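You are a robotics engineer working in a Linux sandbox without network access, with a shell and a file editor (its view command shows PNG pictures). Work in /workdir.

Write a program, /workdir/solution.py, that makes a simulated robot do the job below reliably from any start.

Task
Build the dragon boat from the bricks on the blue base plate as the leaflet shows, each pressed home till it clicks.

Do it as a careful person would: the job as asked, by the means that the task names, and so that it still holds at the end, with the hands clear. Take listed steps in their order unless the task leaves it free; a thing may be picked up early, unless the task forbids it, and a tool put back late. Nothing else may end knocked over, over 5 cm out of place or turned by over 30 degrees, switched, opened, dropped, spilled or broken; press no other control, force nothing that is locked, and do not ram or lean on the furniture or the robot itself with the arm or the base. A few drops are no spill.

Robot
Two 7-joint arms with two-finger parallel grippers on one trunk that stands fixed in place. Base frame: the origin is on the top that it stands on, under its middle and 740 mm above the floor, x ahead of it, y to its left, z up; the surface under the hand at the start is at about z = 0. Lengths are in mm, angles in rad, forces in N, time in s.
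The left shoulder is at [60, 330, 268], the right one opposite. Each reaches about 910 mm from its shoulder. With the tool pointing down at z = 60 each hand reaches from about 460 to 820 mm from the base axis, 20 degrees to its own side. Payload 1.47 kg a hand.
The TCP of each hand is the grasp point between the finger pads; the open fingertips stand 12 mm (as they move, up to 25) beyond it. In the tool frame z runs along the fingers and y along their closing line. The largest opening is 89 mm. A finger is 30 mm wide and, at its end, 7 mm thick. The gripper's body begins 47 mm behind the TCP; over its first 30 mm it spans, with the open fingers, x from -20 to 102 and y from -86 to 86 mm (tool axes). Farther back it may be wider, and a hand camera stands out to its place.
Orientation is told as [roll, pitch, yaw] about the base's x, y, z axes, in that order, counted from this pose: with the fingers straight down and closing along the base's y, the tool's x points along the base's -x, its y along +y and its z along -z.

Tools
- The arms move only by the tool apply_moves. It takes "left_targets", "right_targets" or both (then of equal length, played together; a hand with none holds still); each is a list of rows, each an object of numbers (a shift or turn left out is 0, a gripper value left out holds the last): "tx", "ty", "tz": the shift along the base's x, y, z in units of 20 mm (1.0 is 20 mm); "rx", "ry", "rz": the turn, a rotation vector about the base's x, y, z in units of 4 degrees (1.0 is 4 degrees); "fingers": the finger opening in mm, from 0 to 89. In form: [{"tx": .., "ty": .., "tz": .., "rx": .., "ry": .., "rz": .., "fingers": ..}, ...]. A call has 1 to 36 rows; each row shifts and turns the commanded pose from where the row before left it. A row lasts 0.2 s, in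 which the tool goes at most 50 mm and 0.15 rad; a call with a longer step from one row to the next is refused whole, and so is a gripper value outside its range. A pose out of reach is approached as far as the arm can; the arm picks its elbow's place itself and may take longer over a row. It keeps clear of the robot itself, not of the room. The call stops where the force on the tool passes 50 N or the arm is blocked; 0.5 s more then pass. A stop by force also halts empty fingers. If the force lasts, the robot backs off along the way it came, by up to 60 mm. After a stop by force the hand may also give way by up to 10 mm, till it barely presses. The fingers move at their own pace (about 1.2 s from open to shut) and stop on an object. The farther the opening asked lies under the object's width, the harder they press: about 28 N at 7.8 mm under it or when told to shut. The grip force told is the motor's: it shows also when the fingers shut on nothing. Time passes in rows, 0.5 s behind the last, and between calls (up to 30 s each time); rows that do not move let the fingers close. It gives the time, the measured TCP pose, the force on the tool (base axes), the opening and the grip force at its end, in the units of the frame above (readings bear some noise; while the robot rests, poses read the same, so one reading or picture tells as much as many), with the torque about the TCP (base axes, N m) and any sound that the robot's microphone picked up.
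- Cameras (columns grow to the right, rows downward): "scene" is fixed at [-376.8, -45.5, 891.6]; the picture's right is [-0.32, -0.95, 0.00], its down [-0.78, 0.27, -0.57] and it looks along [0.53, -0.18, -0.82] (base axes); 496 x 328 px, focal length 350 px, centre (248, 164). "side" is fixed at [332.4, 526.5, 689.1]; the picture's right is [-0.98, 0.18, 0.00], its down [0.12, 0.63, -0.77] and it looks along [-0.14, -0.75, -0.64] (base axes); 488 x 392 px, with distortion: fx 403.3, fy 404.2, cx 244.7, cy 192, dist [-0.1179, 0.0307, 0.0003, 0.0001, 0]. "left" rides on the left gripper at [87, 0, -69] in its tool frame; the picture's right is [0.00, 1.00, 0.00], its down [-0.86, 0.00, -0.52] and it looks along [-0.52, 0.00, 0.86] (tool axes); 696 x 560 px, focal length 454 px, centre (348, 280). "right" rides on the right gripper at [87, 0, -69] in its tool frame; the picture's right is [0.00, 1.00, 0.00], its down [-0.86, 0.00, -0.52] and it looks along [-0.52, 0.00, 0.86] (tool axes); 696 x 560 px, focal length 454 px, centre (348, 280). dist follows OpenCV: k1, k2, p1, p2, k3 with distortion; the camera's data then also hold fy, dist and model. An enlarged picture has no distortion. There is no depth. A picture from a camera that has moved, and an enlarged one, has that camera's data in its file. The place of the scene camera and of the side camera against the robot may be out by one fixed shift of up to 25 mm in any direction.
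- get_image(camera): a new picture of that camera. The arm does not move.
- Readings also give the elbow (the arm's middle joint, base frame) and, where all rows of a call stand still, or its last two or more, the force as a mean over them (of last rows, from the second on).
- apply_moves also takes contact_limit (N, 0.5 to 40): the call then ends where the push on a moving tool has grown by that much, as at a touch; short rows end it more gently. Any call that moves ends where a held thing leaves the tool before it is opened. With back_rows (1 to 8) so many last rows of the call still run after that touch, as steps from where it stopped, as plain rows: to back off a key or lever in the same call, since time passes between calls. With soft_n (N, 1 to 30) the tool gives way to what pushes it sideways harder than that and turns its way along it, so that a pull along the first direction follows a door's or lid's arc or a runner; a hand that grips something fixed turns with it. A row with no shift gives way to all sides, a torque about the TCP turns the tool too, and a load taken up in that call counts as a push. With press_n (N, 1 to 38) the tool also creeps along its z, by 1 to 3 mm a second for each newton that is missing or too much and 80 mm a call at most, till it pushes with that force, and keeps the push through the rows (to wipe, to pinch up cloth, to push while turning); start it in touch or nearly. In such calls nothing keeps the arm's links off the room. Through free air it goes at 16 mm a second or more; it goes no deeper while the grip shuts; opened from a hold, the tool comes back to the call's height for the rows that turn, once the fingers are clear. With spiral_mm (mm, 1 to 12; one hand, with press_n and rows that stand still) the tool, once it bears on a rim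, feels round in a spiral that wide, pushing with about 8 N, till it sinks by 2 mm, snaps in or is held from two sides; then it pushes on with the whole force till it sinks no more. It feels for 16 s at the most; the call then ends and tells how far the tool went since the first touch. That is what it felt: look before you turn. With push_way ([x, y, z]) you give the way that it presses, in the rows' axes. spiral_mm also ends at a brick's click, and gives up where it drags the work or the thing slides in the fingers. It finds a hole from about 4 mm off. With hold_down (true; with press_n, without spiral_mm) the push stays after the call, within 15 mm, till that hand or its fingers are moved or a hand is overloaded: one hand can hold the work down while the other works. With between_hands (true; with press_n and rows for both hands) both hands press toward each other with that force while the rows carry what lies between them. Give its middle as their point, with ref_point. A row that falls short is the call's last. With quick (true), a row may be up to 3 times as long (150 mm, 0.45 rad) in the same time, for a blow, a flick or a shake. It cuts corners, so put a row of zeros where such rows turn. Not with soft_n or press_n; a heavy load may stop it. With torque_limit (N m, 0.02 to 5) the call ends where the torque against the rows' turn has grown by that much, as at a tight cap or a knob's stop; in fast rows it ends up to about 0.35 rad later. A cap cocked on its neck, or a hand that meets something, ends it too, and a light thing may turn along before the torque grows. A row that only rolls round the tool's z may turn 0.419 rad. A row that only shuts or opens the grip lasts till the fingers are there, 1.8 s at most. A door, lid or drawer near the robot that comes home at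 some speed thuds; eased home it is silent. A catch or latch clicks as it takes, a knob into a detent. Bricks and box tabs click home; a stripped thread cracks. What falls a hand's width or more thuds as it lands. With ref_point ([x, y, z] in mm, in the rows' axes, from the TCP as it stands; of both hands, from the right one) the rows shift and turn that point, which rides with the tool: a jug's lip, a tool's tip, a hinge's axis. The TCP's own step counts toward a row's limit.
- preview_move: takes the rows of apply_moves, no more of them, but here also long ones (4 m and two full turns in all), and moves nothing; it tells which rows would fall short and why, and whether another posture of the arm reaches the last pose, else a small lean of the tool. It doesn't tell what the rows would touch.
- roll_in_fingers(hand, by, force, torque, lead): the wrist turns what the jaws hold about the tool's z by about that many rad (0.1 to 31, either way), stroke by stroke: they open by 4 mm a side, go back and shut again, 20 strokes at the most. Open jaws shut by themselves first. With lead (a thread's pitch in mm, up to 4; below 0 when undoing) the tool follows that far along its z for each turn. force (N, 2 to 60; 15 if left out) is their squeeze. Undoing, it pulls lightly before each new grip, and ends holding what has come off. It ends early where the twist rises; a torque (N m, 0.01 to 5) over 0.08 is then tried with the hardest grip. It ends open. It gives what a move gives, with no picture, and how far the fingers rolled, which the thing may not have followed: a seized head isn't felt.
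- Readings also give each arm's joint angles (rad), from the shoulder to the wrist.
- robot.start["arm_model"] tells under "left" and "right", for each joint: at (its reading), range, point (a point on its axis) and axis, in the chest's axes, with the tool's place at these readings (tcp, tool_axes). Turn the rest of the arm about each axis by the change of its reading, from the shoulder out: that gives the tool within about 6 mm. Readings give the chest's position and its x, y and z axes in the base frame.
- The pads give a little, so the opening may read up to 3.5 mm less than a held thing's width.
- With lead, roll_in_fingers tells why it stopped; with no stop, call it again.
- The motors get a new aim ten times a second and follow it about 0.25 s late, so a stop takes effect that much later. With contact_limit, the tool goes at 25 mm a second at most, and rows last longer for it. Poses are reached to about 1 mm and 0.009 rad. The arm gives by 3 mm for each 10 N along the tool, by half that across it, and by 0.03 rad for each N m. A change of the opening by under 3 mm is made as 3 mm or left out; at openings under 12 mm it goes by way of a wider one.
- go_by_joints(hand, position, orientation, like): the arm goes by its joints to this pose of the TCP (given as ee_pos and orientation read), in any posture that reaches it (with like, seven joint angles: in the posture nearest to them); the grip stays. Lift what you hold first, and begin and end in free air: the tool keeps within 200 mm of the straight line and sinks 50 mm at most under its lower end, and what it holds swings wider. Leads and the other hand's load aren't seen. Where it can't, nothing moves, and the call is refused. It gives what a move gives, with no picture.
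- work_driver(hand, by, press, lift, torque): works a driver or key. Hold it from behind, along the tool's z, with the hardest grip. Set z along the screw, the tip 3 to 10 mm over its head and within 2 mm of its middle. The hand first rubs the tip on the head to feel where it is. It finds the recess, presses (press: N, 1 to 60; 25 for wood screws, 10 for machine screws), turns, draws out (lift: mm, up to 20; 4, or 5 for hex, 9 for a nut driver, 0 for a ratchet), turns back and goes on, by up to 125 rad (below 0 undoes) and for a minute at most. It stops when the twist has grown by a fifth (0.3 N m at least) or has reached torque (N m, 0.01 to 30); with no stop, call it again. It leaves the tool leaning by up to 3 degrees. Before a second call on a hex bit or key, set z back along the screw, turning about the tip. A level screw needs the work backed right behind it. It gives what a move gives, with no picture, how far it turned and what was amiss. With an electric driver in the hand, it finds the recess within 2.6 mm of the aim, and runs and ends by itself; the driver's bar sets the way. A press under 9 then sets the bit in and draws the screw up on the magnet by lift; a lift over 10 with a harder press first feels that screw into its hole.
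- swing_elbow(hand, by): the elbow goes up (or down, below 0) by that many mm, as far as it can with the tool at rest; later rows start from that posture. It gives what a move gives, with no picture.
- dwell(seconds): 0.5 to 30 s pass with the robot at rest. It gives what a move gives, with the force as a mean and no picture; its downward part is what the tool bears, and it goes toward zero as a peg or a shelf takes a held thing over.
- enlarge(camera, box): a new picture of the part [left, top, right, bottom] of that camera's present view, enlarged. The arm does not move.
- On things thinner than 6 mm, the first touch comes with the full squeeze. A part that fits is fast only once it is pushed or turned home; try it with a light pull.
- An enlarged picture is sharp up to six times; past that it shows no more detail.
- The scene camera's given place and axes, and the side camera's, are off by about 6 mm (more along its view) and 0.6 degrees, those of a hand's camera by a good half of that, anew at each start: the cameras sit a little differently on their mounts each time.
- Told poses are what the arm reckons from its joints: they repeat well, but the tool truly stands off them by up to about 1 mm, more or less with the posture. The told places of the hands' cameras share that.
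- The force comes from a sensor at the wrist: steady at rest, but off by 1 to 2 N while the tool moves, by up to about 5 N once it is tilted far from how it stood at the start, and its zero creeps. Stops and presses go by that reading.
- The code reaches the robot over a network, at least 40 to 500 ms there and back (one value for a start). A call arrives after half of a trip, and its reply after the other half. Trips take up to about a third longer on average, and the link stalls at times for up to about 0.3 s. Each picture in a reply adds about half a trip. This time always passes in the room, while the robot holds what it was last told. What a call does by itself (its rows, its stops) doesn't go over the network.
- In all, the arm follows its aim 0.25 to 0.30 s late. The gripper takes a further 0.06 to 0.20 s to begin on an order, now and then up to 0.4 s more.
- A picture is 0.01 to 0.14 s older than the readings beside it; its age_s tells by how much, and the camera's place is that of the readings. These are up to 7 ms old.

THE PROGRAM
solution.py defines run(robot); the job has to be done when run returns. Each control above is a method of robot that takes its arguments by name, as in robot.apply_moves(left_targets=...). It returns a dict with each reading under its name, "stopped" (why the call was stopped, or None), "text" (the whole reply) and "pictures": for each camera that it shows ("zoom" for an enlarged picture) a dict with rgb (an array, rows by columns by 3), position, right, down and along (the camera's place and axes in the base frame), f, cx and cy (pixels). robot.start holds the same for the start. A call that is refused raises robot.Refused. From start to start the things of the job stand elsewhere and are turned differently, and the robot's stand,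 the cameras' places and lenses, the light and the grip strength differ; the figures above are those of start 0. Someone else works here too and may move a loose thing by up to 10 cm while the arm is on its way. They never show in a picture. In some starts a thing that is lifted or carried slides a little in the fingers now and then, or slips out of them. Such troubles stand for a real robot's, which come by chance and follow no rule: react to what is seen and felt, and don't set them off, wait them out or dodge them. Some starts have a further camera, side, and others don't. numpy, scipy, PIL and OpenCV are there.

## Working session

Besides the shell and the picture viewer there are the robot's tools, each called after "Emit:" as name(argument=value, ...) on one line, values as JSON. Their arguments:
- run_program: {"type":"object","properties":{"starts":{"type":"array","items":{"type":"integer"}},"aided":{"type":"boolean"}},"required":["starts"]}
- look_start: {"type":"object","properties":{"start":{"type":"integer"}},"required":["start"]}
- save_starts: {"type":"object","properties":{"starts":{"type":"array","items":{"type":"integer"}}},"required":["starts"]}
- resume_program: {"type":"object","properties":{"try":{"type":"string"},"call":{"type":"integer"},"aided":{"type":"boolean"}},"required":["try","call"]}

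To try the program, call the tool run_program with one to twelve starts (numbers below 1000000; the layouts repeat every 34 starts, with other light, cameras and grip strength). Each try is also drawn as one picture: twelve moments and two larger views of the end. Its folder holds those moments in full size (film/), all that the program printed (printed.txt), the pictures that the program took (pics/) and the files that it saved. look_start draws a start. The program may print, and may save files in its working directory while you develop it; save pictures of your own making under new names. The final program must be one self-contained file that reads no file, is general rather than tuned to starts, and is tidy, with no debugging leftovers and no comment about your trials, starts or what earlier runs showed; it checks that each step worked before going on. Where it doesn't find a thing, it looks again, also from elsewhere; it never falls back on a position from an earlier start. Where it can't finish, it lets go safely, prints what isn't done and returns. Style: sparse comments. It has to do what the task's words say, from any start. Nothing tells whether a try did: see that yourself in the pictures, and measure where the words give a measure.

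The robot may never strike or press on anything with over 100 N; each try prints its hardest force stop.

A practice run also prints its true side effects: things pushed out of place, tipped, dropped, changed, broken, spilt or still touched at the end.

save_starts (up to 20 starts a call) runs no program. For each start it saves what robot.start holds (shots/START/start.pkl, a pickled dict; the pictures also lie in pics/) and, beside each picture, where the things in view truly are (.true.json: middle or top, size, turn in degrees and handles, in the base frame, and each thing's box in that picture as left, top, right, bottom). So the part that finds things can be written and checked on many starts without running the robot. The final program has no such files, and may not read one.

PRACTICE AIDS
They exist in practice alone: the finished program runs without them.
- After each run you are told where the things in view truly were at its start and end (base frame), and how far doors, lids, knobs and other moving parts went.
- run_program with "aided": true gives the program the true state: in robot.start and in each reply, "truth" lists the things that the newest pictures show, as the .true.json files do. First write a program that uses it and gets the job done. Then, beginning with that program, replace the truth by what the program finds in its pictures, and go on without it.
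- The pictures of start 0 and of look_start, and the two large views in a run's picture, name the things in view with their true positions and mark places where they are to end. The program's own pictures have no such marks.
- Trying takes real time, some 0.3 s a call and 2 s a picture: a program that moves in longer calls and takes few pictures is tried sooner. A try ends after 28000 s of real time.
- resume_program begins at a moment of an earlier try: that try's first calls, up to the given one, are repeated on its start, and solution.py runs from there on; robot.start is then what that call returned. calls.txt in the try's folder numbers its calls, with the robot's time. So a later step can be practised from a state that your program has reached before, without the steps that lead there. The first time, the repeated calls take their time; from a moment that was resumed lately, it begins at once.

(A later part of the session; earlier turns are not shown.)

```bash
cd /workdir && cat src/h_model.py src/i_find.py src/k_scene.py
```

```text
# The leaflet's bricks in order: name, column and row of the middle, level, quarter turns.
LEAFLET = [
    ("red two-by-four", 3.5, 2.5, 0, 0), ("red two-by-four", 7.5, 2.5, 0, 0),
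    ("red two-by-three", 1, 2.5, 1, 0), ("red two-by-three", 9, 2.5, 1, 0),
    ("yellow round", 5.5, 2.5, 1, 0),
    ("brown one-by-six", 3, 2.5, 1, 1), ("brown one-by-six", 7, 2.5, 1, 1),
    ("green slope", 0.5, 2.5, 2, 0),
    ("green two-by-two", 9.5, 2.5, 2, 0),
    ("green two-by-three", 10, 2.5, 3, 0),
    ("orange slope", 8.5, 2.5, 4, 2),
    ("white round", 10, 2, 4, 0), ("white round", 10, 3, 4, 0),
]
LEANS = ((0,), (-0.2, 0.2), (-0.4, 0.4), (-0.6, 0.6), (-0.85, 0.85))
TIP_HALF = 16.0


class Grip:
    """A way to hold or press a brick: the tool's pose in the brick's frame, and what speaks against it."""

    def __init__(self, tool, width, cost=0.0, span=None):
        self.tool, self.width, self.cost, self.span = tool, width, cost, span
        self.by_stud = width == 2 * STUD_R


def grip_at(point, heading, lean, width, cost):
    """The grip with the fingertips at a point, leaning about their closing line; below 0 the camera comes low."""
    cost += 6 * abs(lean) + 8 * max(0, lean - 0.3) + 35 * max(0, -lean - 0.2)
    tips = flat(*point + Z * (TIP_HALF - 4) * np.sin(abs(lean)), heading)
    return Grip(tips @ pose(axes=turn(Y * lean) @ DOWN) @ pose(-Z * tip_reach(width)), width, cost)


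def body_grips(shape, middle, leans, widest, height):
    """Ways to hold a brick by two sides, near a point of it, with the fingertips at a height."""
    found = []
    for quarter in range(4):
        across = quarter % 2
        length, width = shape.half[across], 2 * shape.half[1 - across]
        if width > widest or (across and shape.form == "slope"):
            continue
        along = turn(Z * quarter * np.pi / 2) @ X
        for offset in (0, -9.5, 9.5, -35, 35):
            place = middle @ along + offset
            if abs(place) < length + 2 and (abs(offset) < 10 or length > 40):
                cost = abs(offset) / 12 + 0.5 * (offset < -10) + 0.02 * (width - 16) - 0.01 * length
                found += [grip_at(place * along + Z * height, quarter * np.pi / 2, lean, width, cost) for lean in leans]
    return found


class Step:
    """One brick of the model: its place on the plate, and the studs that take it."""

    def __init__(self, entry, earlier):
        name, column, row, level, quarters = self.entry = entry
        self.name, self.shape = name, SHAPES[name]
        self.at = flat((column - 5.5) * PITCH, (row - 2.5) * PITCH, PLATE_TALL + level * TALL, quarters * np.pi / 2)
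        back = inverse(self.at)
        studs = np.concatenate([carry(back, PLATE.studs)] + [carry(back @ step.at, step.shape.studs) for step in earlier])
        studs -= Z * STUD_TALL
        self.support = studs[(np.abs(studs) < np.r_[self.shape.half, 1]).all(1)]
        self.bearing = self.support.mean(0)
        beside = [carry(back @ step.at, step.shape.cells) for step in earlier] + [np.zeros((0, 3))]
        offsets = (self.shape.cells[:, None] - np.concatenate(beside)).reshape(-1, 3)
        offsets = offsets[np.abs(norm(offsets) - PITCH) < 1]
        self.crowded, self.away = len(offsets) > 0, np.sign(offsets.sum(0).round())
        self.on = [step for step in earlier if step.carries(self)]
        self.weak = len(self.support) < len(self.shape.cells)
        # The studs under which there is no gap all the way down to the plate.
        firm = [carry(back @ step.at, step.firm + Z * TALL) for step in self.on] or [self.support]
        self.firm = self.support[norm(self.support[:, None] - np.concatenate(firm)).min(1) < 1]
        # Pressing a brick down would lever off one under it that reaches far out past its own studs.
        levers = [(self.bearing - carry(back @ step.at, step.bearing)) * [1, 1, 0] for step in self.on if len(step.support) < 3]
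        self.overhang = sum((unit(lever) for lever in levers if norm(lever) > 20), 0 * Z)
        self.overhung = self.overhang.any()

    def carries(self, step):
        studs = carry(inverse(self.at) @ step.at, step.support)
        return (norm(studs[:, None] + Z * STUD_TALL - self.shape.studs) < 1).any()

    def covers(self, step):
        """Whether this brick lies over the studs that hold another."""
        point = carry(inverse(self.at) @ step.at, step.bearing)
        return point[2] < -1 and (np.abs(point[:2]) < self.shape.half + 1).all()

    def grips(self, leans):
        """Ways to hold the brick while it is set down; the smallest is held by its stud."""
        if len(self.shape.cells) > 1:
            return body_grips(self.shape, self.bearing, [lean for lean in leans if -0.5 < lean < 0.7], 50, 7.0)
        return [grip_at(11 * turn(Z * heading) @ X + Z * TALL, heading, lean, 2 * STUD_R, 6 * abs(lean))
                for heading in np.arange(8) * np.pi / 4 for lean in leans if abs(lean) < 0.3]

    def presses(self, leans):
        """Ways to press on the brick's studs with shut fingers, best on those that stand firm."""
        firm = self.firm if len(self.firm) else self.support
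        top, found = firm.mean(0) + Z * (TALL + STUD_TALL), []
        soft = self.shape.cells[norm(self.shape.cells[:, None] - firm).min(1) > 1]
        for heading, lean, aside in grid(np.arange(8) * np.pi / 4, leans, [0, -3.5, 3.5]):
            for offset in [-np.sign(lean) * (TIP_HALF - 4) * np.cos(lean)] if lean else [0, -9, 9]:
                tips = flat(*top, heading) @ pose((offset, aside, 0))
                reach = np.abs(carry(inverse(tips), soft) - X * (lean != 0) * -offset)[:, :2]
                levered = (reach < [STUD_R + TIP_HALF * (lean == 0), STUD_R + 7]).all(1).sum()
                found.append(grip_at(tips[:3, 3], heading, lean, 0.0, abs(offset) / 9 + abs(aside) / 2 + 1.5 * levered))
        return found

    def pinches(self):
        """Ways to squeeze the brick and the one under it together, from an upper edge to the far lower one."""
        found, half = [], self.shape.half[1]
        for side, flip, lean, tilt in grid([1, -1], [1, -1], [0.62, 0.54, 0.72], [0, -0.25, 0.25, -0.45, 0.45]):
            along = np.array([0, -side * np.sin(lean), -np.cos(lean)])
            across = np.array([0, -side * np.cos(lean), np.sin(lean)])
            tops = [(0, -side * half, TALL), (0, -side * (PITCH / 2 + STUD_R), TALL + STUD_TALL)]
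            lower = np.array([-4, side * half, -TALL])
            width = ((tops - lower) @ across).max()
            middle = pose(lower + across * (width / 2 + 1), np.c_[np.cross(flip * across, along), flip * across, along])
            tool = middle @ pose(axes=turn(Y * tilt)) @ pose(Z * (8.5 - tip_reach(width)))
            found.append(Grip(tool, width + 12 - 10 * abs(tilt), 25 * abs(lean - 0.62) + 14 * abs(tilt), width))
        return found


def variants(shape, at):
    """The poses that a brick can't be told apart in."""
    count = 12 if len(shape.cells) == 1 else shape.symmetry
    return [at @ flat(0, 0, 0, k * 2 * np.pi / count) for k in range(count)]


def leaflet_blocks(leaflet, shoulders):
    """The leaflet on its stand, the wall behind it and the ends of the table."""
    along = carry(inverse(leaflet), shoulders)[:, 0]
    page = leaflet @ PAGE
    return [block(page, (-214, -4, -8), (214, 312, 9)), block(leaflet, (-214, -20, 0), (214, 100, 150)),
            block(leaflet, (-1500, 105, 0), (1500, 900, WALL_TALL)),
            block(leaflet, (-1500, -1500, 0), (min(-650, along.min() - 165), 900, WALL_TALL)),
            block(leaflet, (max(760, along.max() + 250), -1500, 0), (1500, 600, 400))]


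WALL_TALL = 520.0
PAGE = pose((0, -97, 2), turn(X * np.radians(60)))


COLOURS = ("red", "orange", "yellow", "green", "blue", "brown", "white")


def paints(view, table):
    """Each pixel's brick colour as an index, or -1; colours are judged against the table's."""
    ratios = np.log((view.tones(1.0) + 12) / (table + 12))
    warm, cool, light = ratios[..., 0] - ratios[..., 1], ratios[..., 2] - ratios[..., 1], ratios.mean(2)
    tests = [(warm > 0.7) | ((warm > 0.42) & (cool > 0.1 - 0.6 * warm)),
             (warm > 0.39) & (light > -1.3),
             (warm > 0.03) & (cool < np.minimum(-0.3, 0.5 * light)),
             (warm < -0.2) & (cool < 0.15),
             (warm < -0.12) & (cool > 0.38),
             (warm > 0.09) & (light < -0.45),
             (cool - warm > 0.1) & (cool < 0.3) & (light > -0.6)]
    _, patch, sizes, _ = cv2.connectedComponentsWithStats(tests[-1].astype(np.uint8), connectivity=4)
    tests[-1] &= sizes[patch, cv2.CC_STAT_AREA] < 4000 * view.scale(view.on_level(view.size / 2, 0)) ** 2
    return np.select(tests, range(len(COLOURS)), -1)


# How dark the leaflet's page is, in squares of 20 mm.
INK = """
233333233310000000000 211122111220001200011 110011110112001100011 277311586103231234300 148972467414663365321
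111211113210132355552 211133111320003300022 134311131011220003200 166511153144730316500 124641145446641355200
211133112322211232211 111111000116432134431 115311031028996399983 232213252012586388772 454534554122122222222"""


def find_leaflet(view):
    """The leaflet's pose on the table, and how well its page matches the picture."""
    ink = np.array([int(digit) for digit in "".join(INK.split())], np.float32)[:, None]
    points = carry(PAGE, grid(np.arange(290, 0, -20), span(200, 20), [0])[:, [1, 0, 2]])
    dark = -np.log(cv2.GaussianBlur(view.rgb.min(2).astype(np.float32), (0, 0), 6) + 30)
    clear = view.clear(130).astype(np.float32)
    clear[[0, -1]] = clear[:, [0, -1]] = 0

    def best(xs, ys, yaws):
        places, found = grid(xs, ys, [0]), []
        for yaw in yaws:
            pixels = view.project(carry(flat(0, 0, 0, yaw), points)[:, None] + places)
            weight, tones = sample(clear, pixels), sample(dark, pixels)
            count = weight.sum(0) + 1e-6
            a, b = (values - (weight * values).sum(0) / count for values in (ink, tones))
            match = (weight * a * b).sum(0) / np.sqrt((weight * a * a).sum(0) * (weight * b * b + 2e-3).sum(0) + 1e-6)
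            match *= np.minimum(1, count / (0.7 * len(points)))
            found.append((match.max(), *places[match.argmax(), :2], yaw))
        return max(found)

    _, x, y, yaw = best(np.arange(300, 800, 14), span(460, 14), span(1.2, 0.07) - np.pi / 2)
    match, x, y, yaw = best(x + span(14, 2), y + span(14, 2), yaw + span(0.08, 0.01))
    return flat(x, y, 0, yaw), match


def hull_of(view, shape, at):
    return cv2.convexHull(view.project(carry(at, shape.outline)).clip(-4000, 4000).astype(np.float32))[:, 0]


def cover(view, parts, grown=0.0):
    """The pixels that parts [(shape, pose)] take up, grown by so many millimetres."""
    mask = np.zeros(view.size[::-1], np.uint8)
    for shape, at in parts:
        if view.local(at[:3, 3])[2] > 40:
            hull = hull_of(view, shape, at).round().astype(np.int32)
            cv2.fillConvexPoly(mask, hull, 1)
            cv2.polylines(mask, [hull], True, 1, int(1 + 2 * grown * view.scale(at[:3, 3])))
    return mask > 0


def evidence(view, labels, colour, known, grown):
    """For each pixel: 1 where it has the colour and no known part explains that, -1 where such a brick can't be."""
    signs = np.where((labels < 0) | (labels == COLOURS.index("blue")), -1, 0).astype(np.float32)
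    own = labels == COLOURS.index(colour)
    signs[own] = ~cover(view, [part for part in known if part[0].colour == colour], grown)[own]
    return signs * view.clear()


def blobs(view, mask):
    """The patches of a mask that could be bricks, largest first: area, middle and outline, at a brick's height."""
    width = int(np.clip(4 * view.scale(view.on_level(view.size / 2, 0)), 2, 25))
    mask = cv2.morphologyEx(mask.astype(np.uint8), cv2.MORPH_OPEN, np.ones((width, width), np.uint8))
    found = []
    for contour in cv2.findContours(mask, cv2.RETR_EXTERNAL, cv2.CHAIN_APPROX_NONE)[0]:
        outline = view.on_level(cv2.convexHull(contour)[:, 0], 12)
        middle = view.on_level(contour[:, 0].mean(0), 12)
        area = (cv2.contourArea(contour) + len(contour) / 2) / view.scale(middle) ** 2
        if area > 55:
            found.append((area, middle, outline))
    return sorted(found, key=lambda blob: -blob[0])


def rests(shape):
    """The poses in which a brick can lie on the table, upright first."""
    downs = [-Z, Z, Y] + [-X] * (shape.symmetry < 4)
    if shape.form == "slope":
        downs += [-Y, unit(np.array([TALL + STUD_TALL - LIP, 0, shape.half[0] + PITCH / 2 - STUD_R]))]
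    elif shape.form == "round" and len(shape.cells) > 1:
        downs += [turn(Z * roll) @ Y for roll in (0.4, 0.8, 1.2)]
    return [resting(shape, down) for down in downs]


def resting(shape, down):
    """A brick on the table, over the origin, with one of its own directions pointing down."""
    axis = np.cross(down, -Z) if norm(down[:2]) > 1e-6 else X
    at = pose(axes=turn(unit(axis) * np.arccos(np.clip(-down[2], -1, 1))))
    return shifted(at, -np.r_[carry(at, shape.middle)[:2], carry(at, shape.outline)[:, 2].min()])


def matches(view, signs, blob, options):
    """Move each option (shape, pose) across the blob to where it covers most: score and pose."""
    _, middle, outline = blob
    reach = max(norm(shape.half) for shape, _ in options)
    zoom = np.clip(28 / reach, 0.3, 1.5) / view.scale(middle)
    pixels = view.project(outline) * zoom
    border = (reach + 12) * view.scale(middle) * zoom
    corner, size = pixels.min(0) - border, (np.ptp(pixels, axis=0) + 2 * border).astype(int)
    signs = cv2.warpAffine(cv2.GaussianBlur(signs, (0, 0), 0.4 / zoom), np.c_[np.eye(2) * zoom, -corner], size)
    found = []
    for shape, at in options:
        hull = hull_of(view, shape, at) * zoom
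        low = hull.min(0)
        kernel = np.zeros(np.minimum(np.ptp(hull, axis=0) + 2, size).astype(int)[::-1], np.uint8)
        cv2.fillConvexPoly(kernel, (16 * (hull - low)).astype(np.int32), 1, shift=4)
        _, score, _, place = cv2.minMaxLoc(cv2.matchTemplate(signs, kernel.astype(np.float32), cv2.TM_CCORR))
        centre = carry(at, shape.middle)
        moved = view.on_level(view.project(centre) + (corner + place - low) / zoom, centre[2])
        found.append((score, shifted(at, moved - centre)))
    return found


def settle(view, parts, frame, others=(), radius=2.5, slack=(5, 5, 5, 0.01, 0.01, 0.05), near=None, spin=0.0):
    """Fit a frame that is known to a few millimetres: the frame, the share of edges that agree, and their number."""
    shifts = grid(span(radius, 0.5), span(radius, 0.5), span(min(radius, 2) * (slack[2] > 0.5), 1))
    frame, _ = sweep(view, parts, frame, moves_of(shifts, span(spin, 0.04)[:, None] * Z), others, near)
    return refine(view, parts, frame, slack, others, near, reaches=(1.2, 1.0, 0.8, 0.6, 0.5, 0.5))


def settle_lying(view, shape, at, others=(), radius=2.5, spin=0.0):
    """The same for a brick that lies on something level."""
    frame = flat(*carry(at, shape.middle))
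    slack = (9, 9, 0.3, 0.002, 0.002, 1e-4 if len(shape.cells) == 1 and tilt_of(at) < 0.1 else 0.1)
    fitted, agreement, count = settle(view, [(shape, inverse(frame) @ at)], frame, others, radius, slack, spin=spin)
    return flat(*fitted[:3, 3], yaw_of(fitted)) @ inverse(frame) @ at, agreement, count


def fill(view, signs, shape, at):
    """How much of a brick's outline in the picture speaks for it, and how much against it."""
    inside = signs[cover(view, [(shape, at)])]
    area = max(cv2.contourArea(hull_of(view, shape, at)), len(inside), 1)
    return (inside > 0).sum() / area, (inside < 0).sum() / area


class Brick:
    """A loose brick; where it was fitted to a view, with the share of edges that agree and a score."""

    def __init__(self, name, at, agreement=1.0, score=0.0):
        self.name, self.shape, self.at = name, SHAPES[name], at
        self.agreement, self.score, self.joined = agreement, score, False

    @property
    def middle(self):
        return carry(self.at, self.shape.middle)

    @property
    def propped(self):
        """Whether it lies on something else than the table."""
        return norm(carry(rest_near(self.shape, self.at), self.shape.outline)[:, 2] - carry(self.at, self.shape.outline)[:, 2]) > 1


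def rest_near(shape, at):
    """The pose on the table that is nearest to a pose, but for its place and its turn about the vertical."""
    down = -at[2, :3]
    downs = [-rest[2, :3] for rest in rests(shape)] + [X, -X, Y, -Y] + [unit(down * [1, 1, 0])] * (shape.form == "round")
    return resting(shape, max(downs, key=lambda each: each @ down))


def judged(view, signs, name, at, agreement, count, favour=1.0):
    good, bad = fill(view, signs, SHAPES[name], at)
    return Brick(name, at, agreement, (agreement - 0.35) * count ** 0.7 * (1 - bad) * favour * (good > 0.3 and bad < 0.4))


def lying_fits(view, signs, blob, names, others):
    """Bricks flat on the table that could explain a blob."""
    options = []
    for name in names:
        shape = SHAPES[name]
        for rest in rests(shape):
            turns = np.pi * 2 / shape.symmetry if abs(rest[2, 2]) > 0.9 else np.pi * 2
            step = turns if len(shape.cells) == 1 and abs(rest[2, 2]) > 0.9 else 0.1
            options += [(name, rest, yaw) for yaw in np.arange(0, turns, step)]
    found = matches(view, signs, blob, [(SHAPES[name], flat(*blob[1][:2], 0, yaw) @ rest) for name, rest, yaw in options])
    most, tried, fits = max(score for score, _ in found), [], []
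    for k in np.argsort([-score for score, _ in found]):
        (name, rest, yaw), (score, at) = options[k], found[k]
        shape, apart = SHAPES[name], [abs(wrap(yaw - angle)) for other, angle in tried if other is rest]
        if score > (0.5 if tilt_of(rest) < 0.1 else 0.8) * most and len(apart) < 6:
            if min(apart, default=9) > (0.25 if shape.form == "round" else 0.9):
                tried.append((rest, yaw))
                fit = settle_lying(view, shape, at, others, 4.5 if len(shape.cells) == 1 else 2.5, 0.12)
                fits.append(judged(view, signs, name, *fit))
    return fits


def landed(view, shape, at, blocks):
    """The brick moved along the line of sight to where it first touches something."""
    sight = unit(carry(at, shape.middle) - view.eye)
    heights = np.arange(150, -1, -0.5)
    shifts = sight * ((heights - carry(at, shape.middle)[2]) / sight[2])[:, None]
    points = carry(at, np.r_[shape.samples[::2, 0], shape.cells])[None] + shifts[:, None]
    touch = gaps(np.concatenate([points, 0 * points[..., :1]], 2), blocks + [TABLE], 5) < -0.3
    return shifted(at, shifts[max(0, touch.argmax() - 1)])


def shaken(view, shape, at, others, sizes):
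    """A fit with all six ways free: the best of ever smaller random moves, then the edges."""
    random = np.random.default_rng(1)
    frame = pose(carry(at, shape.middle), view.camera[:3, :3])
    parts = [(shape, inverse(frame) @ at)]
    for size in sizes:
        moves = moves_of(turns=np.r_[[0 * X], random.normal(0, size / (8 + norm(shape.half) / 2), (800, 3))])
        moves[1:, :3, 3] = random.normal(0, 0.8 * size, (800, 3))
        frame, _ = sweep(view, parts, frame, moves, others, blur_mm=0.3 + 0.4 * size)
    frame, agreement, count = refine(view, parts, frame, (5, 5, 3, 0.2, 0.2, 0.2), others)
    return frame @ parts[0][1], agreement, count


def tumbled_fits(view, signs, blob, names, others, blocks):
    """Bricks that could explain a blob, lying anyhow on what else is there."""
    fits = []
    for name in names:
        shape = SHAPES[name]
        middle = carry(landed(view, SHAPES["white round"], pose(blob[1] - Z * TALL / 2), blocks), Z * TALL / 2)
        turns = Rotation.random(2500, random_state=0).as_matrix()
        found = matches(view, signs, blob, [(shape, pose(middle - axes @ shape.middle, axes)) for axes in turns])
        picked = []
        for _, at in sorted(found, key=lambda entry: -entry[0])[:400]:
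            alike = np.array([variant[:3, :3] for variant in variants(shape, at)])
            if len(picked) < 50 and all(np.einsum("kij,ij->k", alike, other[:3, :3]).max() < 2.88 for other in picked):
                picked.append(at)
        rough = [judged(view, signs, name, *shaken(view, shape, at, others, (2.0, 1.2, 0.6))) for at in picked]
        for brick in sorted(rough, key=lambda brick: -brick.score)[:8]:
            at = landed(view, shape, brick.at, blocks)
            fits.append(judged(view, signs, name, *shaken(view, shape, at, others, (1.0, 0.6, 0.3))))
    return fits


class Scene:
    """What is known of the table, and how the arms get about on it."""

    def __init__(self, robot):
        readings, self.heard = dict(robot.start), Counter()
        self.arms = [Arm(robot, side, readings, self.heard) for side in ("left", "right")]
        self.leaflet = self.plate = self.berth = None
        self.done, self.loose = [], []
        self.goal, self.barred = None, []

    @property
    def built(self):
        return [(PLATE, HOME)] + [(step.shape, step.at) for step in self.done]

    def todo(self):
        return [entry for entry in LEAFLET if all(entry is not step.entry for step in self.done)]

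    def parts(self, skip=None):
        """The plate and the bricks that are not in a hand, each as shape and pose."""
        model = [] if self.plate is None else [(shape, self.plate @ at) for shape, at in self.built]
        return model + [(brick.shape, brick.at) for brick in self.loose if brick is not skip]

    def other(self, arm):
        return self.arms[arm is self.arms[0]]

    def room(self):
        return [] if self.leaflet is None else leaflet_blocks(self.leaflet, [arm.chain.shoulder for arm in self.arms])

    def fixtures(self, arm):
        """Until the room is known, all that is low and not close round the arm's column counts as taken."""
        unknown = [block(flat(*arm.chain.shoulder[:2], 0, k * np.pi / 4), (195, -900, 0), (1200, 900, WALL_TALL - 15))
                   for k in range(8)]
        return MAST + stand_blocks(self.other(arm).chain.shoulder, OTHER_MARGIN) + (self.room() or unknown)

    def blocks(self, arm, skip=None, level=None):
        """All obstacles for an arm while the other rests; bricks of the model at a level are drawn stud by stud."""
        other = self.other(arm)
        blocks = self.fixtures(arm) + other.blocks(other.rest)
        for shape, at in self.parts(skip):
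            blocks += part_blocks(shape, at, level is not None and abs(at[2, 3] - level) < 4)
        return blocks

    def screens(self, arm, posture):
        """What may stand between an arm's camera and the table."""
        other = self.other(arm)
        stands = stand_blocks(arm.chain.shoulder) + stand_blocks(other.chain.shoulder)
        return MAST + stands + self.room() + arm.blocks(posture, 0)[:6] + other.blocks(other.rest, 0)

    def look(self, arm, around=None):
        view = arm.look(around)
        view.screens = self.screens(arm, arm.joints)
        return view

    def rest(self, arm):
        if np.abs(arm.joints - arm.rest).max() > 0.15:
            other = self.other(arm)
            arm.travel(arm.rest, self.blocks(arm) + other.blocks(other.joints))

    def travel(self, arm, posture):
        self.rest(self.other(arm))
        self.goal = (arm, posture)
        note("   go", arm.side, posture)
        arm.travel(posture, self.blocks(arm))

    def penalty(self, arm, posture):
        """What speaks against a posture that failed before."""
        return 8 * sum(owner is arm and np.abs(posture - failed)[:4].max() < 0.3 for owner, failed in self.barred)

    def rise(self):
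        """Lift both hands over whatever stands in the room."""
        for arm in self.arms:
            arm.shift(Z * max(1, 335 - arm.tool[2, 3]))
        for arm in self.arms:
            foot = arm.chain.shoulder * [1, 1, 0]
            outward = unit(arm.tool[:3, 3] * [1, 1, 0] - foot)
            arm.move(pose(foot + 330 * outward + 570 * Z, arm.aim[:3, :3]))
        for arm in self.arms:
            self.rest(arm)

    def look_out(self, points, weights, arms, used):
        """Go to the lookout that shows most of the points, from a new side if it can; gives its arm, or None."""
        wanted = np.flatnonzero(weights > 0)
        wanted = wanted[::len(wanted) // 400 + 1]
        points, weights, best = points[wanted], weights[wanted], (0.0, None, None)
        for arm in arms:
            postures = arm.lookouts()
            postures = postures[arm.clearance(postures, self.blocks(arm), 89) > 22]
            views = [arm.view_from(tool) for tool in arm.chain.tools(postures)]
            stale = [sum(np.exp(-(norm(view.eye - eye) / 150) ** 2) for eye in used) for view in views]
            worth = [weights * np.clip(800 / norm(points - view.eye), 0, 1.2) ** 2 / (1 + 2 * old)
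                     for view, old in zip(views, stale)]
            bounds = [value @ view.shows(points, 25) for value, view in zip(worth, views)]
            for k in np.argsort(bounds)[::-1]:
                if bounds[k] <= best[0]:
                    break
                views[k].screens = self.screens(arm, postures[k])
                gain = worth[k] @ views[k].shows(points, 25, 15) / (1 + self.penalty(arm, postures[k]))
                best = max(best, (gain, arm, postures[k]), key=lambda entry: entry[0])
        if best[1] is not None:
            self.travel(*best[1:])
            used.append(carry(best[1].tool, best[1].mount[:3, 3]))
        return best[1]
```

```bash
cd /workdir && cat src/l_search.py src/m_plan.py
```

```text
LOOKS = 14


def room_round(shape, at, growth):
    return carry(at, shape.middle + (shape.outline - shape.middle) * growth)


def load_points(arm):
    return room_round(arm.load.shape, arm.tool @ arm.held, 1.25)


def around(points, border):
    return (np.reshape(points, (-1, 1, 3)) + circle(8) * border).reshape(-1, 3)


def nearest_variant(shape, at, like):
    return min(variants(shape, at), key=lambda variant: norm(turn_of(inverse(like) @ variant)))


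class Searcher(Scene):
    """Finds the leaflet, the plate and the bricks, and keeps track of them."""

    lead, plate_known, tumbles = None, False, False

    def find_room(self):
        """The leaflet stands against the wall, so its pose tells where the room is."""
        zone, used = grid([330, 450, 570, 690], span(400, 100), [0, 250]), []
        weights = np.ones(len(zone))
        self.leaflet, match = max((find_leaflet(self.look(arm)) for arm in self.arms), key=lambda found: found[1])
        note("leaflet", vec(self.leaflet), match)
        for _ in range(8):
            if match > 0.8:
                return
            self.leaflet = None
            arm = self.look_out(zone, weights, self.arms, used)
            if arm:
                view = self.look(arm)
                weights[view.shows(zone, 60)] *= 0.5
                self.leaflet, match = find_leaflet(view)
                note("leaflet", vec(self.leaflet), match)
        self.leaflet = None
        raise Trouble("the leaflet is not to be seen")

    def on_table(self, view):
        """Which pixels show the table's top, or what lies on it."""
        outline = carry(self.leaflet, grid(span(660, 30), np.arange(-680, 110, 30), [0]))
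        outline = view.project(outline[view.local(outline)[:, 2] > 40]).clip(-4000, 4000).astype(np.int32)
        mask = np.zeros(view.size[::-1], np.uint8)
        if len(outline):
            cv2.fillConvexPoly(mask, cv2.convexHull(outline), 1)
        return view.clear() & (mask > 0)

    def lacking(self):
        have = self.loose + [arm.load for arm in self.arms if arm.load]
        return Counter(entry[0] for entry in self.todo()) - Counter(brick.name for brick in have)

    def search(self):
        """Look from one place after another till the plate and all loose bricks are known."""
        stands = [each for arm in self.arms for each in stand_blocks(arm.chain.shoulder)]
        cells = carry(self.leaflet, grid(span(640, 30), np.arange(-660, 70, 30.0), [10]))
        cells = cells[gaps(np.c_[cells, 0 * cells[:, 0]][:, None], self.room() + MAST + stands) > 8]
        cells = cells[np.minimum(*[norm(cells[:, :2] - arm.chain.shoulder[:2]) for arm in self.arms]) < 820]
        weights, used = np.ones(len(cells)), []
        if self.lead is not None:
            weights = 0.01 + np.exp(-(norm((cells - self.lead)[:, :2]) / 130) ** 2)
        for _ in range(LOOKS):
            unused = [arm for arm in self.arms if arm.table is None]
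            if self.plate_known and not self.lacking() and not unused:
                self.lead = None
                return
            try:
                arm = self.look_out(cells, weights, unused or self.arms, used)
            except Blocked as trouble:
                note("BLOCKED", trouble, self.goal[1])
                self.barred.append(self.goal)
                continue
            if arm:
                view = self.look(arm)
                weights[view.shows(cells, 25, 15)] *= 0.06
                for middle in self.scan(arm, view):
                    weights += 3 * weights.mean() * (norm(cells - middle) < 50)
        if not self.plate_known:
            raise Trouble("the plate is not to be seen")
        if self.todo()[0][0] not in [brick.name for brick in self.loose + [arm.load for arm in self.arms if arm.load]]:
            raise Trouble("the brick is not to be seen")

    def scan(self, arm, view):
        """Look closely at all in a view that may be what is lacking; gives the places that stayed unclear."""
        table = self.on_table(view)
        arm.table = np.median(view.rgb[table], axis=0) if table.sum() > 20000 else arm.table
        dump(view, arm, "out")
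        if arm.table is None:
            return []
        labels, unclear = paints(view, arm.table), []
        for brick in list(self.loose):
            inside = cover(view, [(brick.shape, brick.at)], 4)
            if view.shows(room_round(brick.shape, brick.at, 1.3), 10, 10).all():
                if (labels[inside] < 0).mean() > 0.95:
                    note("GONE", brick.name, vec(brick.at))
                    self.loose.remove(brick)
        patches = blobs(view, table & (labels == COLOURS.index("blue")))
        if sum(area for area, _, _ in patches) > 3000:
            outline = np.concatenate([outline for _, middle, outline in patches if norm(middle - patches[0][1]) < 180])
            if not self.find_plate(arm, self.look(arm, around(outline, 45)), outline):
                unclear.append(outline.mean(0))
        for colour in sorted({SHAPES[name].colour for name in self.lacking()}):
            for blob in blobs(view, table & (evidence(view, labels, colour, self.parts(), 7) > 0))[:6]:
                if blob[0] < (900 if colour == "white" else 7000) and any(SHAPES[name].colour == colour for name in self.lacking()):
                    if not self.study(arm, self.look(arm, around(blob[2], 30)), colour, blob[1]):
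                        unclear.append(blob[1])
        return unclear

    def find_plate(self, arm, view, outline):
        """Fit the plate, with what is built on it, to the blue in a view."""
        dump(view, arm, "zoomplate")
        signs = evidence(view, paints(view, arm.table), "blue", [], 0)
        middle = (outline.min(0) + outline.max(0)) / 2
        options = [(PLATE, flat(*middle[:2], 0, yaw)) for yaw in np.arange(0, np.pi, 0.04)]
        at = max(matches(view, signs, (0, middle, outline), options), key=lambda found: found[0])[1]
        at = at if self.plate is None else nearest_variant(PLATE, at, self.plate)
        fits = [settle(view, self.built, variant, radius=4, slack=(9, 9, 0.3, 0.002, 0.002, 0.1), spin=0.04)
                for variant in variants(PLATE, at)]
        at, agreement, _ = fits[fits[1][1] > fits[0][1] + 0.08 and len(self.done) > 0]
        whole = view.shows(carry(at, PLATE.studs), 2).mean() > 0.8
        note("plate", vec(at), [round(fit[1], 2) for fit in fits], fill(view, signs, PLATE, at), whole)
        if agreement > 0.6 and whole and fill(view, signs, PLATE, at)[1] < 0.08:
            self.plate, self.plate_known = flat(*at[:2, 3], 0, yaw_of(at)), True
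        return self.plate_known

    def identify(self, arm, view, colour, middle, expected=None):
        """The brick of a colour that a close view shows near a point, or None."""
        if self.plate_known and norm((self.plate[:3, 3] - middle)[:2]) < 150:
            if view.shows(carry(self.plate, PLATE.studs)).sum() > 12:
                self.fit_model(arm, view)
        others = self.parts(expected)
        signs = evidence(view, paints(view, arm.table), colour, others, 1.5)
        middle = view.on_level(view.project(middle), 12)
        patches = [blob for blob in blobs(view, signs > 0) if norm(blob[2] - middle).min() < 25 or norm(blob[1] - middle) < 45]
        names = sorted({name for name, *_ in self.todo() if SHAPES[name].colour == colour})
        if not patches or not names:
            return None
        blocks = [each for shape, at in others for each in part_blocks(shape, at, True)]
        fits = lying_fits(view, signs, patches[0], names, others)
        if expected:
            fit = shaken(view, expected.shape, expected.at, others, (4, 3, 2, 1.2, 0.6)) if expected.propped else settle_lying(
                view, expected.shape, expected.at, others, 6, 0.12)
            fits.append(judged(view, signs, expected.name, *fit, 1.15))
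        best = max(fits, key=lambda brick: brick.score, default=None)
        raised = best and landed(view, best.shape, best.at, blocks)
        if best and not best.propped and raised[2, 3] > best.at[2, 3] + 3:
            best = judged(view, signs, best.name, *shaken(view, best.shape, raised, others, (1.0, 0.6, 0.3)))
        crowded = gaps(np.c_[patches[0][2], 0 * patches[0][2][:, 0]][None], blocks)[0] < 15
        if (crowded or self.tumbles) and (best is None or best.agreement < 0.8 or best.score <= 0):
            names = [name for name in names if name in self.lacking() or expected]
            fits = tumbled_fits(view, signs, patches[0], names, others, blocks) + [best] * (best is not None)
            best = max(fits, key=lambda brick: brick.score * (1 if brick.propped else 1.2), default=None)
        note("  fits", *[f"{b.name} t{np.degrees(tilt_of(b.at)):.0f} z{b.middle[2]:.0f} {b.score:.0f} a{b.agreement:.2f};" for b in sorted(fits + [best] * (best is not None and best not in fits), key=lambda b: -b.score)[:3]])
        return best if best and best.score > 0 and best.agreement > 0.58 else None

    def study(self, arm, view, colour, middle):
        """Add the bricks of a colour that lie near a point; tells whether there were any."""
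        dump(view, arm, "zoom")
        for count in range(3):
            brick = self.identify(arm, view, colour, middle)
            if brick is None or view.shows(carry(brick.at, brick.shape.outline), 2).mean() < 0.8:
                break
            self.loose = [each for each in self.loose if norm(each.middle - brick.middle) > 14] + [brick]
            note("found", brick.name, vec(brick.at), brick.agreement)
        return count > 0

    def check_brick(self, arm, brick):
        """Look again, from close by, before the fingers go down."""
        view = self.look(arm, room_round(brick.shape, brick.at, 1.6))
        found = self.identify(arm, view, brick.shape.colour, brick.middle, brick)
        if found and found.name == brick.name:
            at = nearest_variant(brick.shape, found.at, brick.at)
            change = inverse(brick.at) @ at
            note("brick", vec(change), found.agreement)
            if norm(change[:3, 3]) < 10 and norm(turn_of(change)) < 0.3:
                brick.at = at
                return
        dump(view, arm, "moved")
        self.loose = [each for each in self.loose + [found] if each and each is not brick]
        self.lead = brick.middle
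        raise Trouble("the brick is not as it was seen before")

    def check_load(self, arm, view=None):
        """See how the held brick sits in the fingers."""
        view = view or arm.look(load_points(arm))
        shape, before = arm.load.shape, view.tool @ arm.held
        slack = (5, 5, 5, 0.02, 0.02, 0.03) if arm.width > 12 else (2, 2, 0.03, 0.001, 0.001, 1e-4)
        fits = [settle(view, [(shape, HOME)], before, radius=radius, slack=slack) for radius in (0, 1.5)]
        if max(fit[1] for fit in fits) < 0.65 and arm.width > 12:
            shifts, turns = grid(span(9, 1), [0], span(9, 1)), span(0.3, 0.05)[:, None] * Y
            moves = inverse(arm.held) @ moves_of(shifts, turns, Z * 20) @ arm.held
            wide, _ = sweep(view, [(shape, HOME)], before, moves, blur_mm=0.8)
            fits.append(settle(view, [(shape, HOME)], wide, radius=1, slack=slack))
        at, agreement, _ = max(fits, key=lambda fit: fit[1] + 0.03 * (fit is fits[0]))
        change = vec(inverse(view.tool) @ at @ inverse(arm.held))
        arm.held = inverse(view.tool) @ at
        note("load" if agreement > 0.62 and norm(change[:3]) < 2 else "LOAD", change, agreement, arm.opening)
        if agreement < 0.62: keep(view, arm, self, None)

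    def fit_model(self, arm, view):
        """Fit the plate near where it was; its studs would also fit one row off, its blue would not."""
        others = [] if arm.load is None else [(arm.load.shape, view.tool @ arm.held)]
        others += [(brick.shape, brick.at) for brick in self.loose if brick.at[2, 3] > 3]
        signs = evidence(view, paints(view, arm.table), "blue", [], 0)
        at = self.plate
        for radius in (7, 1.5):
            at, agreement, _ = settle(view, self.built, at, others, radius)
            rivals = [at @ pose(PITCH * way) for way in (0 * X, X, -X, Y, -Y)]
            blue = np.array([signs[cover(view, [(PLATE, rival)])].sum() for rival in rivals]) / view.scale(at[:3, 3]) ** 2
            note("model", vec(inverse(self.plate) @ at), agreement, blue[1:].max() - blue[0])
            if blue.max() < blue[0] + 500:
                if agreement > 0.5:
                    self.plate = flat(*at[:3, 3], yaw_of(at))
                return agreement > 0.5
            at = rivals[blue.argmax()]
        return False

    def check_model(self, arm):
        view = self.look(arm)
        if not self.fit_model(arm, view):
            dump(view, arm, "platemoved")
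            self.lead, self.plate_known = self.plate[:3, 3], False
            raise Trouble("the plate is not where it was")
        return view

    def agreements(self, view, steps):
        """How well each brick of the model agrees with a view; None for one that is hardly in sight."""
        found = {}
        for step in steps:
            others = [(shape, self.plate @ at) for shape, at in self.built if at is not step.at]
            _, agreement, count = refine(view, [(step.shape, HOME)], self.plate @ step.at, (0.3, 0.3, 0.3, 0.01, 0.01, 0.01),
                                         others, reaches=(1.0, 0.8))
            found[step] = agreement if count > 40 else None
        note("agreements", *["-" if a is None else f"{a:.2f}" for a in found.values()])
        return found


PICK_BACK, PLACE_BACK = 70.0, 75.0


def gape(grip):
    """The opening with which the fingers come down round a brick."""
    return min(89, grip.width + (4 if grip.by_stud else 15))


class Plan:
    """An arm, the posture it begins in, and its grip on a brick at a pose."""

    def __init__(self, cost=np.inf, arm=None, brick=None, grip=None, at=None, posture=None):
        self.cost, self.arm, self.brick, self.grip, self.at, self.posture = cost, arm, brick, grip, at, posture


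def cheapest(plans):
    return min(plans, key=lambda plan: plan.cost, default=Plan())


def ranked(plans, count):
    return sorted(plans, key=lambda plan: plan.cost)[:count]


def least_leaning(options):
    """The plans that options(leans) gives, with more and more lean as long as that may pay."""
    found = []
    for leans in LEANS:
        if cheapest(found).cost > 6 * abs(leans[0]) + 2:
            found += options(leans)
    return found


class Planner(Searcher):
    """Chooses arms, grips and postures."""

    def weigh(self, arm, plans, blocks, back, opening):
        """Add to each plan the cost of getting the hand there; keep those that can be done."""
        for width in {opening(plan.grip) for plan in plans}:
            group = [plan for plan in plans if opening(plan.grip) == width]
            tools = np.array([plan.at @ plan.grip.tool for plan in group])
            for plan, cost, posture in zip(group, *arm.approaches(tools, blocks, width, back)):
                plan.cost, plan.posture = plan.cost + cost + self.penalty(arm, posture), posture
        return [plan for plan in plans if np.isfinite(plan.cost)]

    def placings(self, step, grips, arms=None):
        """Ways to reach a brick's place in the model with the grips."""
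        at, found = shifted(self.plate @ step.at, Z * 2), []
        for arm in arms or self.arms:
            plans = [Plan(grip.cost, arm, None, grip, at) for grip in grips]
            found += self.weigh(arm, plans, self.blocks(arm, level=step.at[2, 3]), PLACE_BACK, lambda grip: grip.width + 2)
        return found

    def pickings(self, arm, brick, offers, poses=None):
        """Ways to take a brick by the grips of the offered plans."""
        plans = [Plan(offer.cost, arm, brick, offer.grip, at)
                 for at in poses or variants(brick.shape, brick.at) for offer in offers]
        return self.weigh(arm, plans, self.blocks(arm, skip=brick), PICK_BACK, gape)

    def difficulty(self, plate):
        """How hard each move of the whole build is with the plate at a pose."""
        costs, before, self.plate = [], self.plate, plate
        for entry in LEAFLET:
            step = Step(entry, self.done)
            costs.append(cheapest(least_leaning(lambda leans: self.placings(step, step.grips(leans)))).cost)
            self.done.append(step)
            if step.overhung:
                costs.append(cheapest(self.placings(step, step.pinches())).cost)
            for pressed in step.on if step.overhung else [step] * step.weak:
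                costs.append(cheapest(least_leaning(lambda leans: self.placings(pressed, pressed.presses(leans)))).cost)
        self.plate, self.done = before, []
        return np.array(costs)

    def choose_berth(self):
        """Head the boat the way that is easier to build; a plate that lies too near a column is to be slid off a little."""
        def easiest(moves):
            options = [(self.difficulty(move @ plate), plate, move) for move in moves for plate in variants(PLATE, self.plate)]
            return min(options, key=lambda option: option[0].clip(0, 100).sum())

        def crowding(move):
            spine = carry(move @ self.plate, span(88, 88)[:, None] * X)
            met = sum(gaps(np.c_[carry(brick.at, brick.shape.outline), 0 * brick.shape.outline[:, 0]][None],
                           part_blocks(PLATE, move @ self.plate))[0] < 3 for brick in self.loose)
            return np.exp(-norm(spine[:, None] - posts) / 60).sum() * (1 + 0.3 * met)

        posts = [0 * Z] + [arm.chain.shoulder * [1, 1, 0] for arm in self.arms]
        costs, plate, move = easiest([HOME])
        if costs.max() > 8.5:
            moves = moves_of(circle(12) * 28, span(0.3, 0.3)[:, None] * Z, self.plate[:3, 3])
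            costs, plate, move = easiest([HOME] + sorted(moves, key=crowding)[:3])
        self.plate, self.berth = plate, move @ plate
        note("berth", vec(inverse(plate) @ self.berth), costs.max())

    def direct_plan(self, step, bricks):
        """The best way for one arm to take one of the bricks straight to its place."""
        def options(leans):
            offers = {arm: ranked(self.placings(step, step.grips(leans), [arm]), 8) for arm in self.arms}
            return [plan for arm in self.arms for brick in bricks for plan in self.pickings(arm, brick, offers[arm])]

        return cheapest(least_leaning(options))

    def downs(self, arm, brick, grip, arms):
        """Ways to set a brick down on a free spot that the arms reach with ease."""
        spots = carry(self.leaflet, grid(span(480, 40), np.arange(-560, -170, 40.0), [0]))
        blocks = self.blocks(arm, skip=brick) + stand_blocks(arm.chain.shoulder)
        room = gaps(np.c_[spots + Z * 15, np.zeros(len(spots))][:, None], blocks, 150) - norm(brick.shape.half) - 32
        reaches = [norm(spots[:, :2] - each.chain.shoulder[:2]) for each in arms]
        awkward = sum(((reach - 430) / 200) ** 2 for reach in reaches) + np.exp(-room / 20) + 100 * (room < 0)
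        awkward += 4 * (spots[:, 0] < 130)
        poses = [flat(*spot, yaw) for spot in spots[np.argsort(awkward)[:10]] for yaw in np.arange(12) * np.pi / 6]
        return ranked(self.pickings(arm, brick, [Plan(0.0, grip=grip)], poses), 12)

    def relay_plan(self, step, bricks):
        """The best way to move one of the bricks to where it can be taken to its place: a picking and a setting down."""
        def takes(leans):
            offers = [Plan(grip.cost, grip=grip) for grip in body_grips(step.shape, 0 * Z, leans, 66, 4.0)]
            return [plan for arm in self.arms for brick in bricks for plan in self.pickings(arm, brick, offers)]

        offers = least_leaning(lambda leans: self.placings(step, step.grips(leans)))
        placer = cheapest(offers).arm
        offers = ranked([offer for offer in offers if offer.arm is placer], 2)
        for take in ranked(least_leaning(takes), 4) if offers else []:
            for down in self.downs(take.arm, take.brick, take.grip, (take.arm, placer)):
                again = cheapest(self.pickings(placer, take.brick, offers, variants(step.shape, down.at)))
                if again.cost < offers[0].cost + 2.5:
                    take.cost += down.cost + again.cost
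                    return take, down
        return Plan(), None
```

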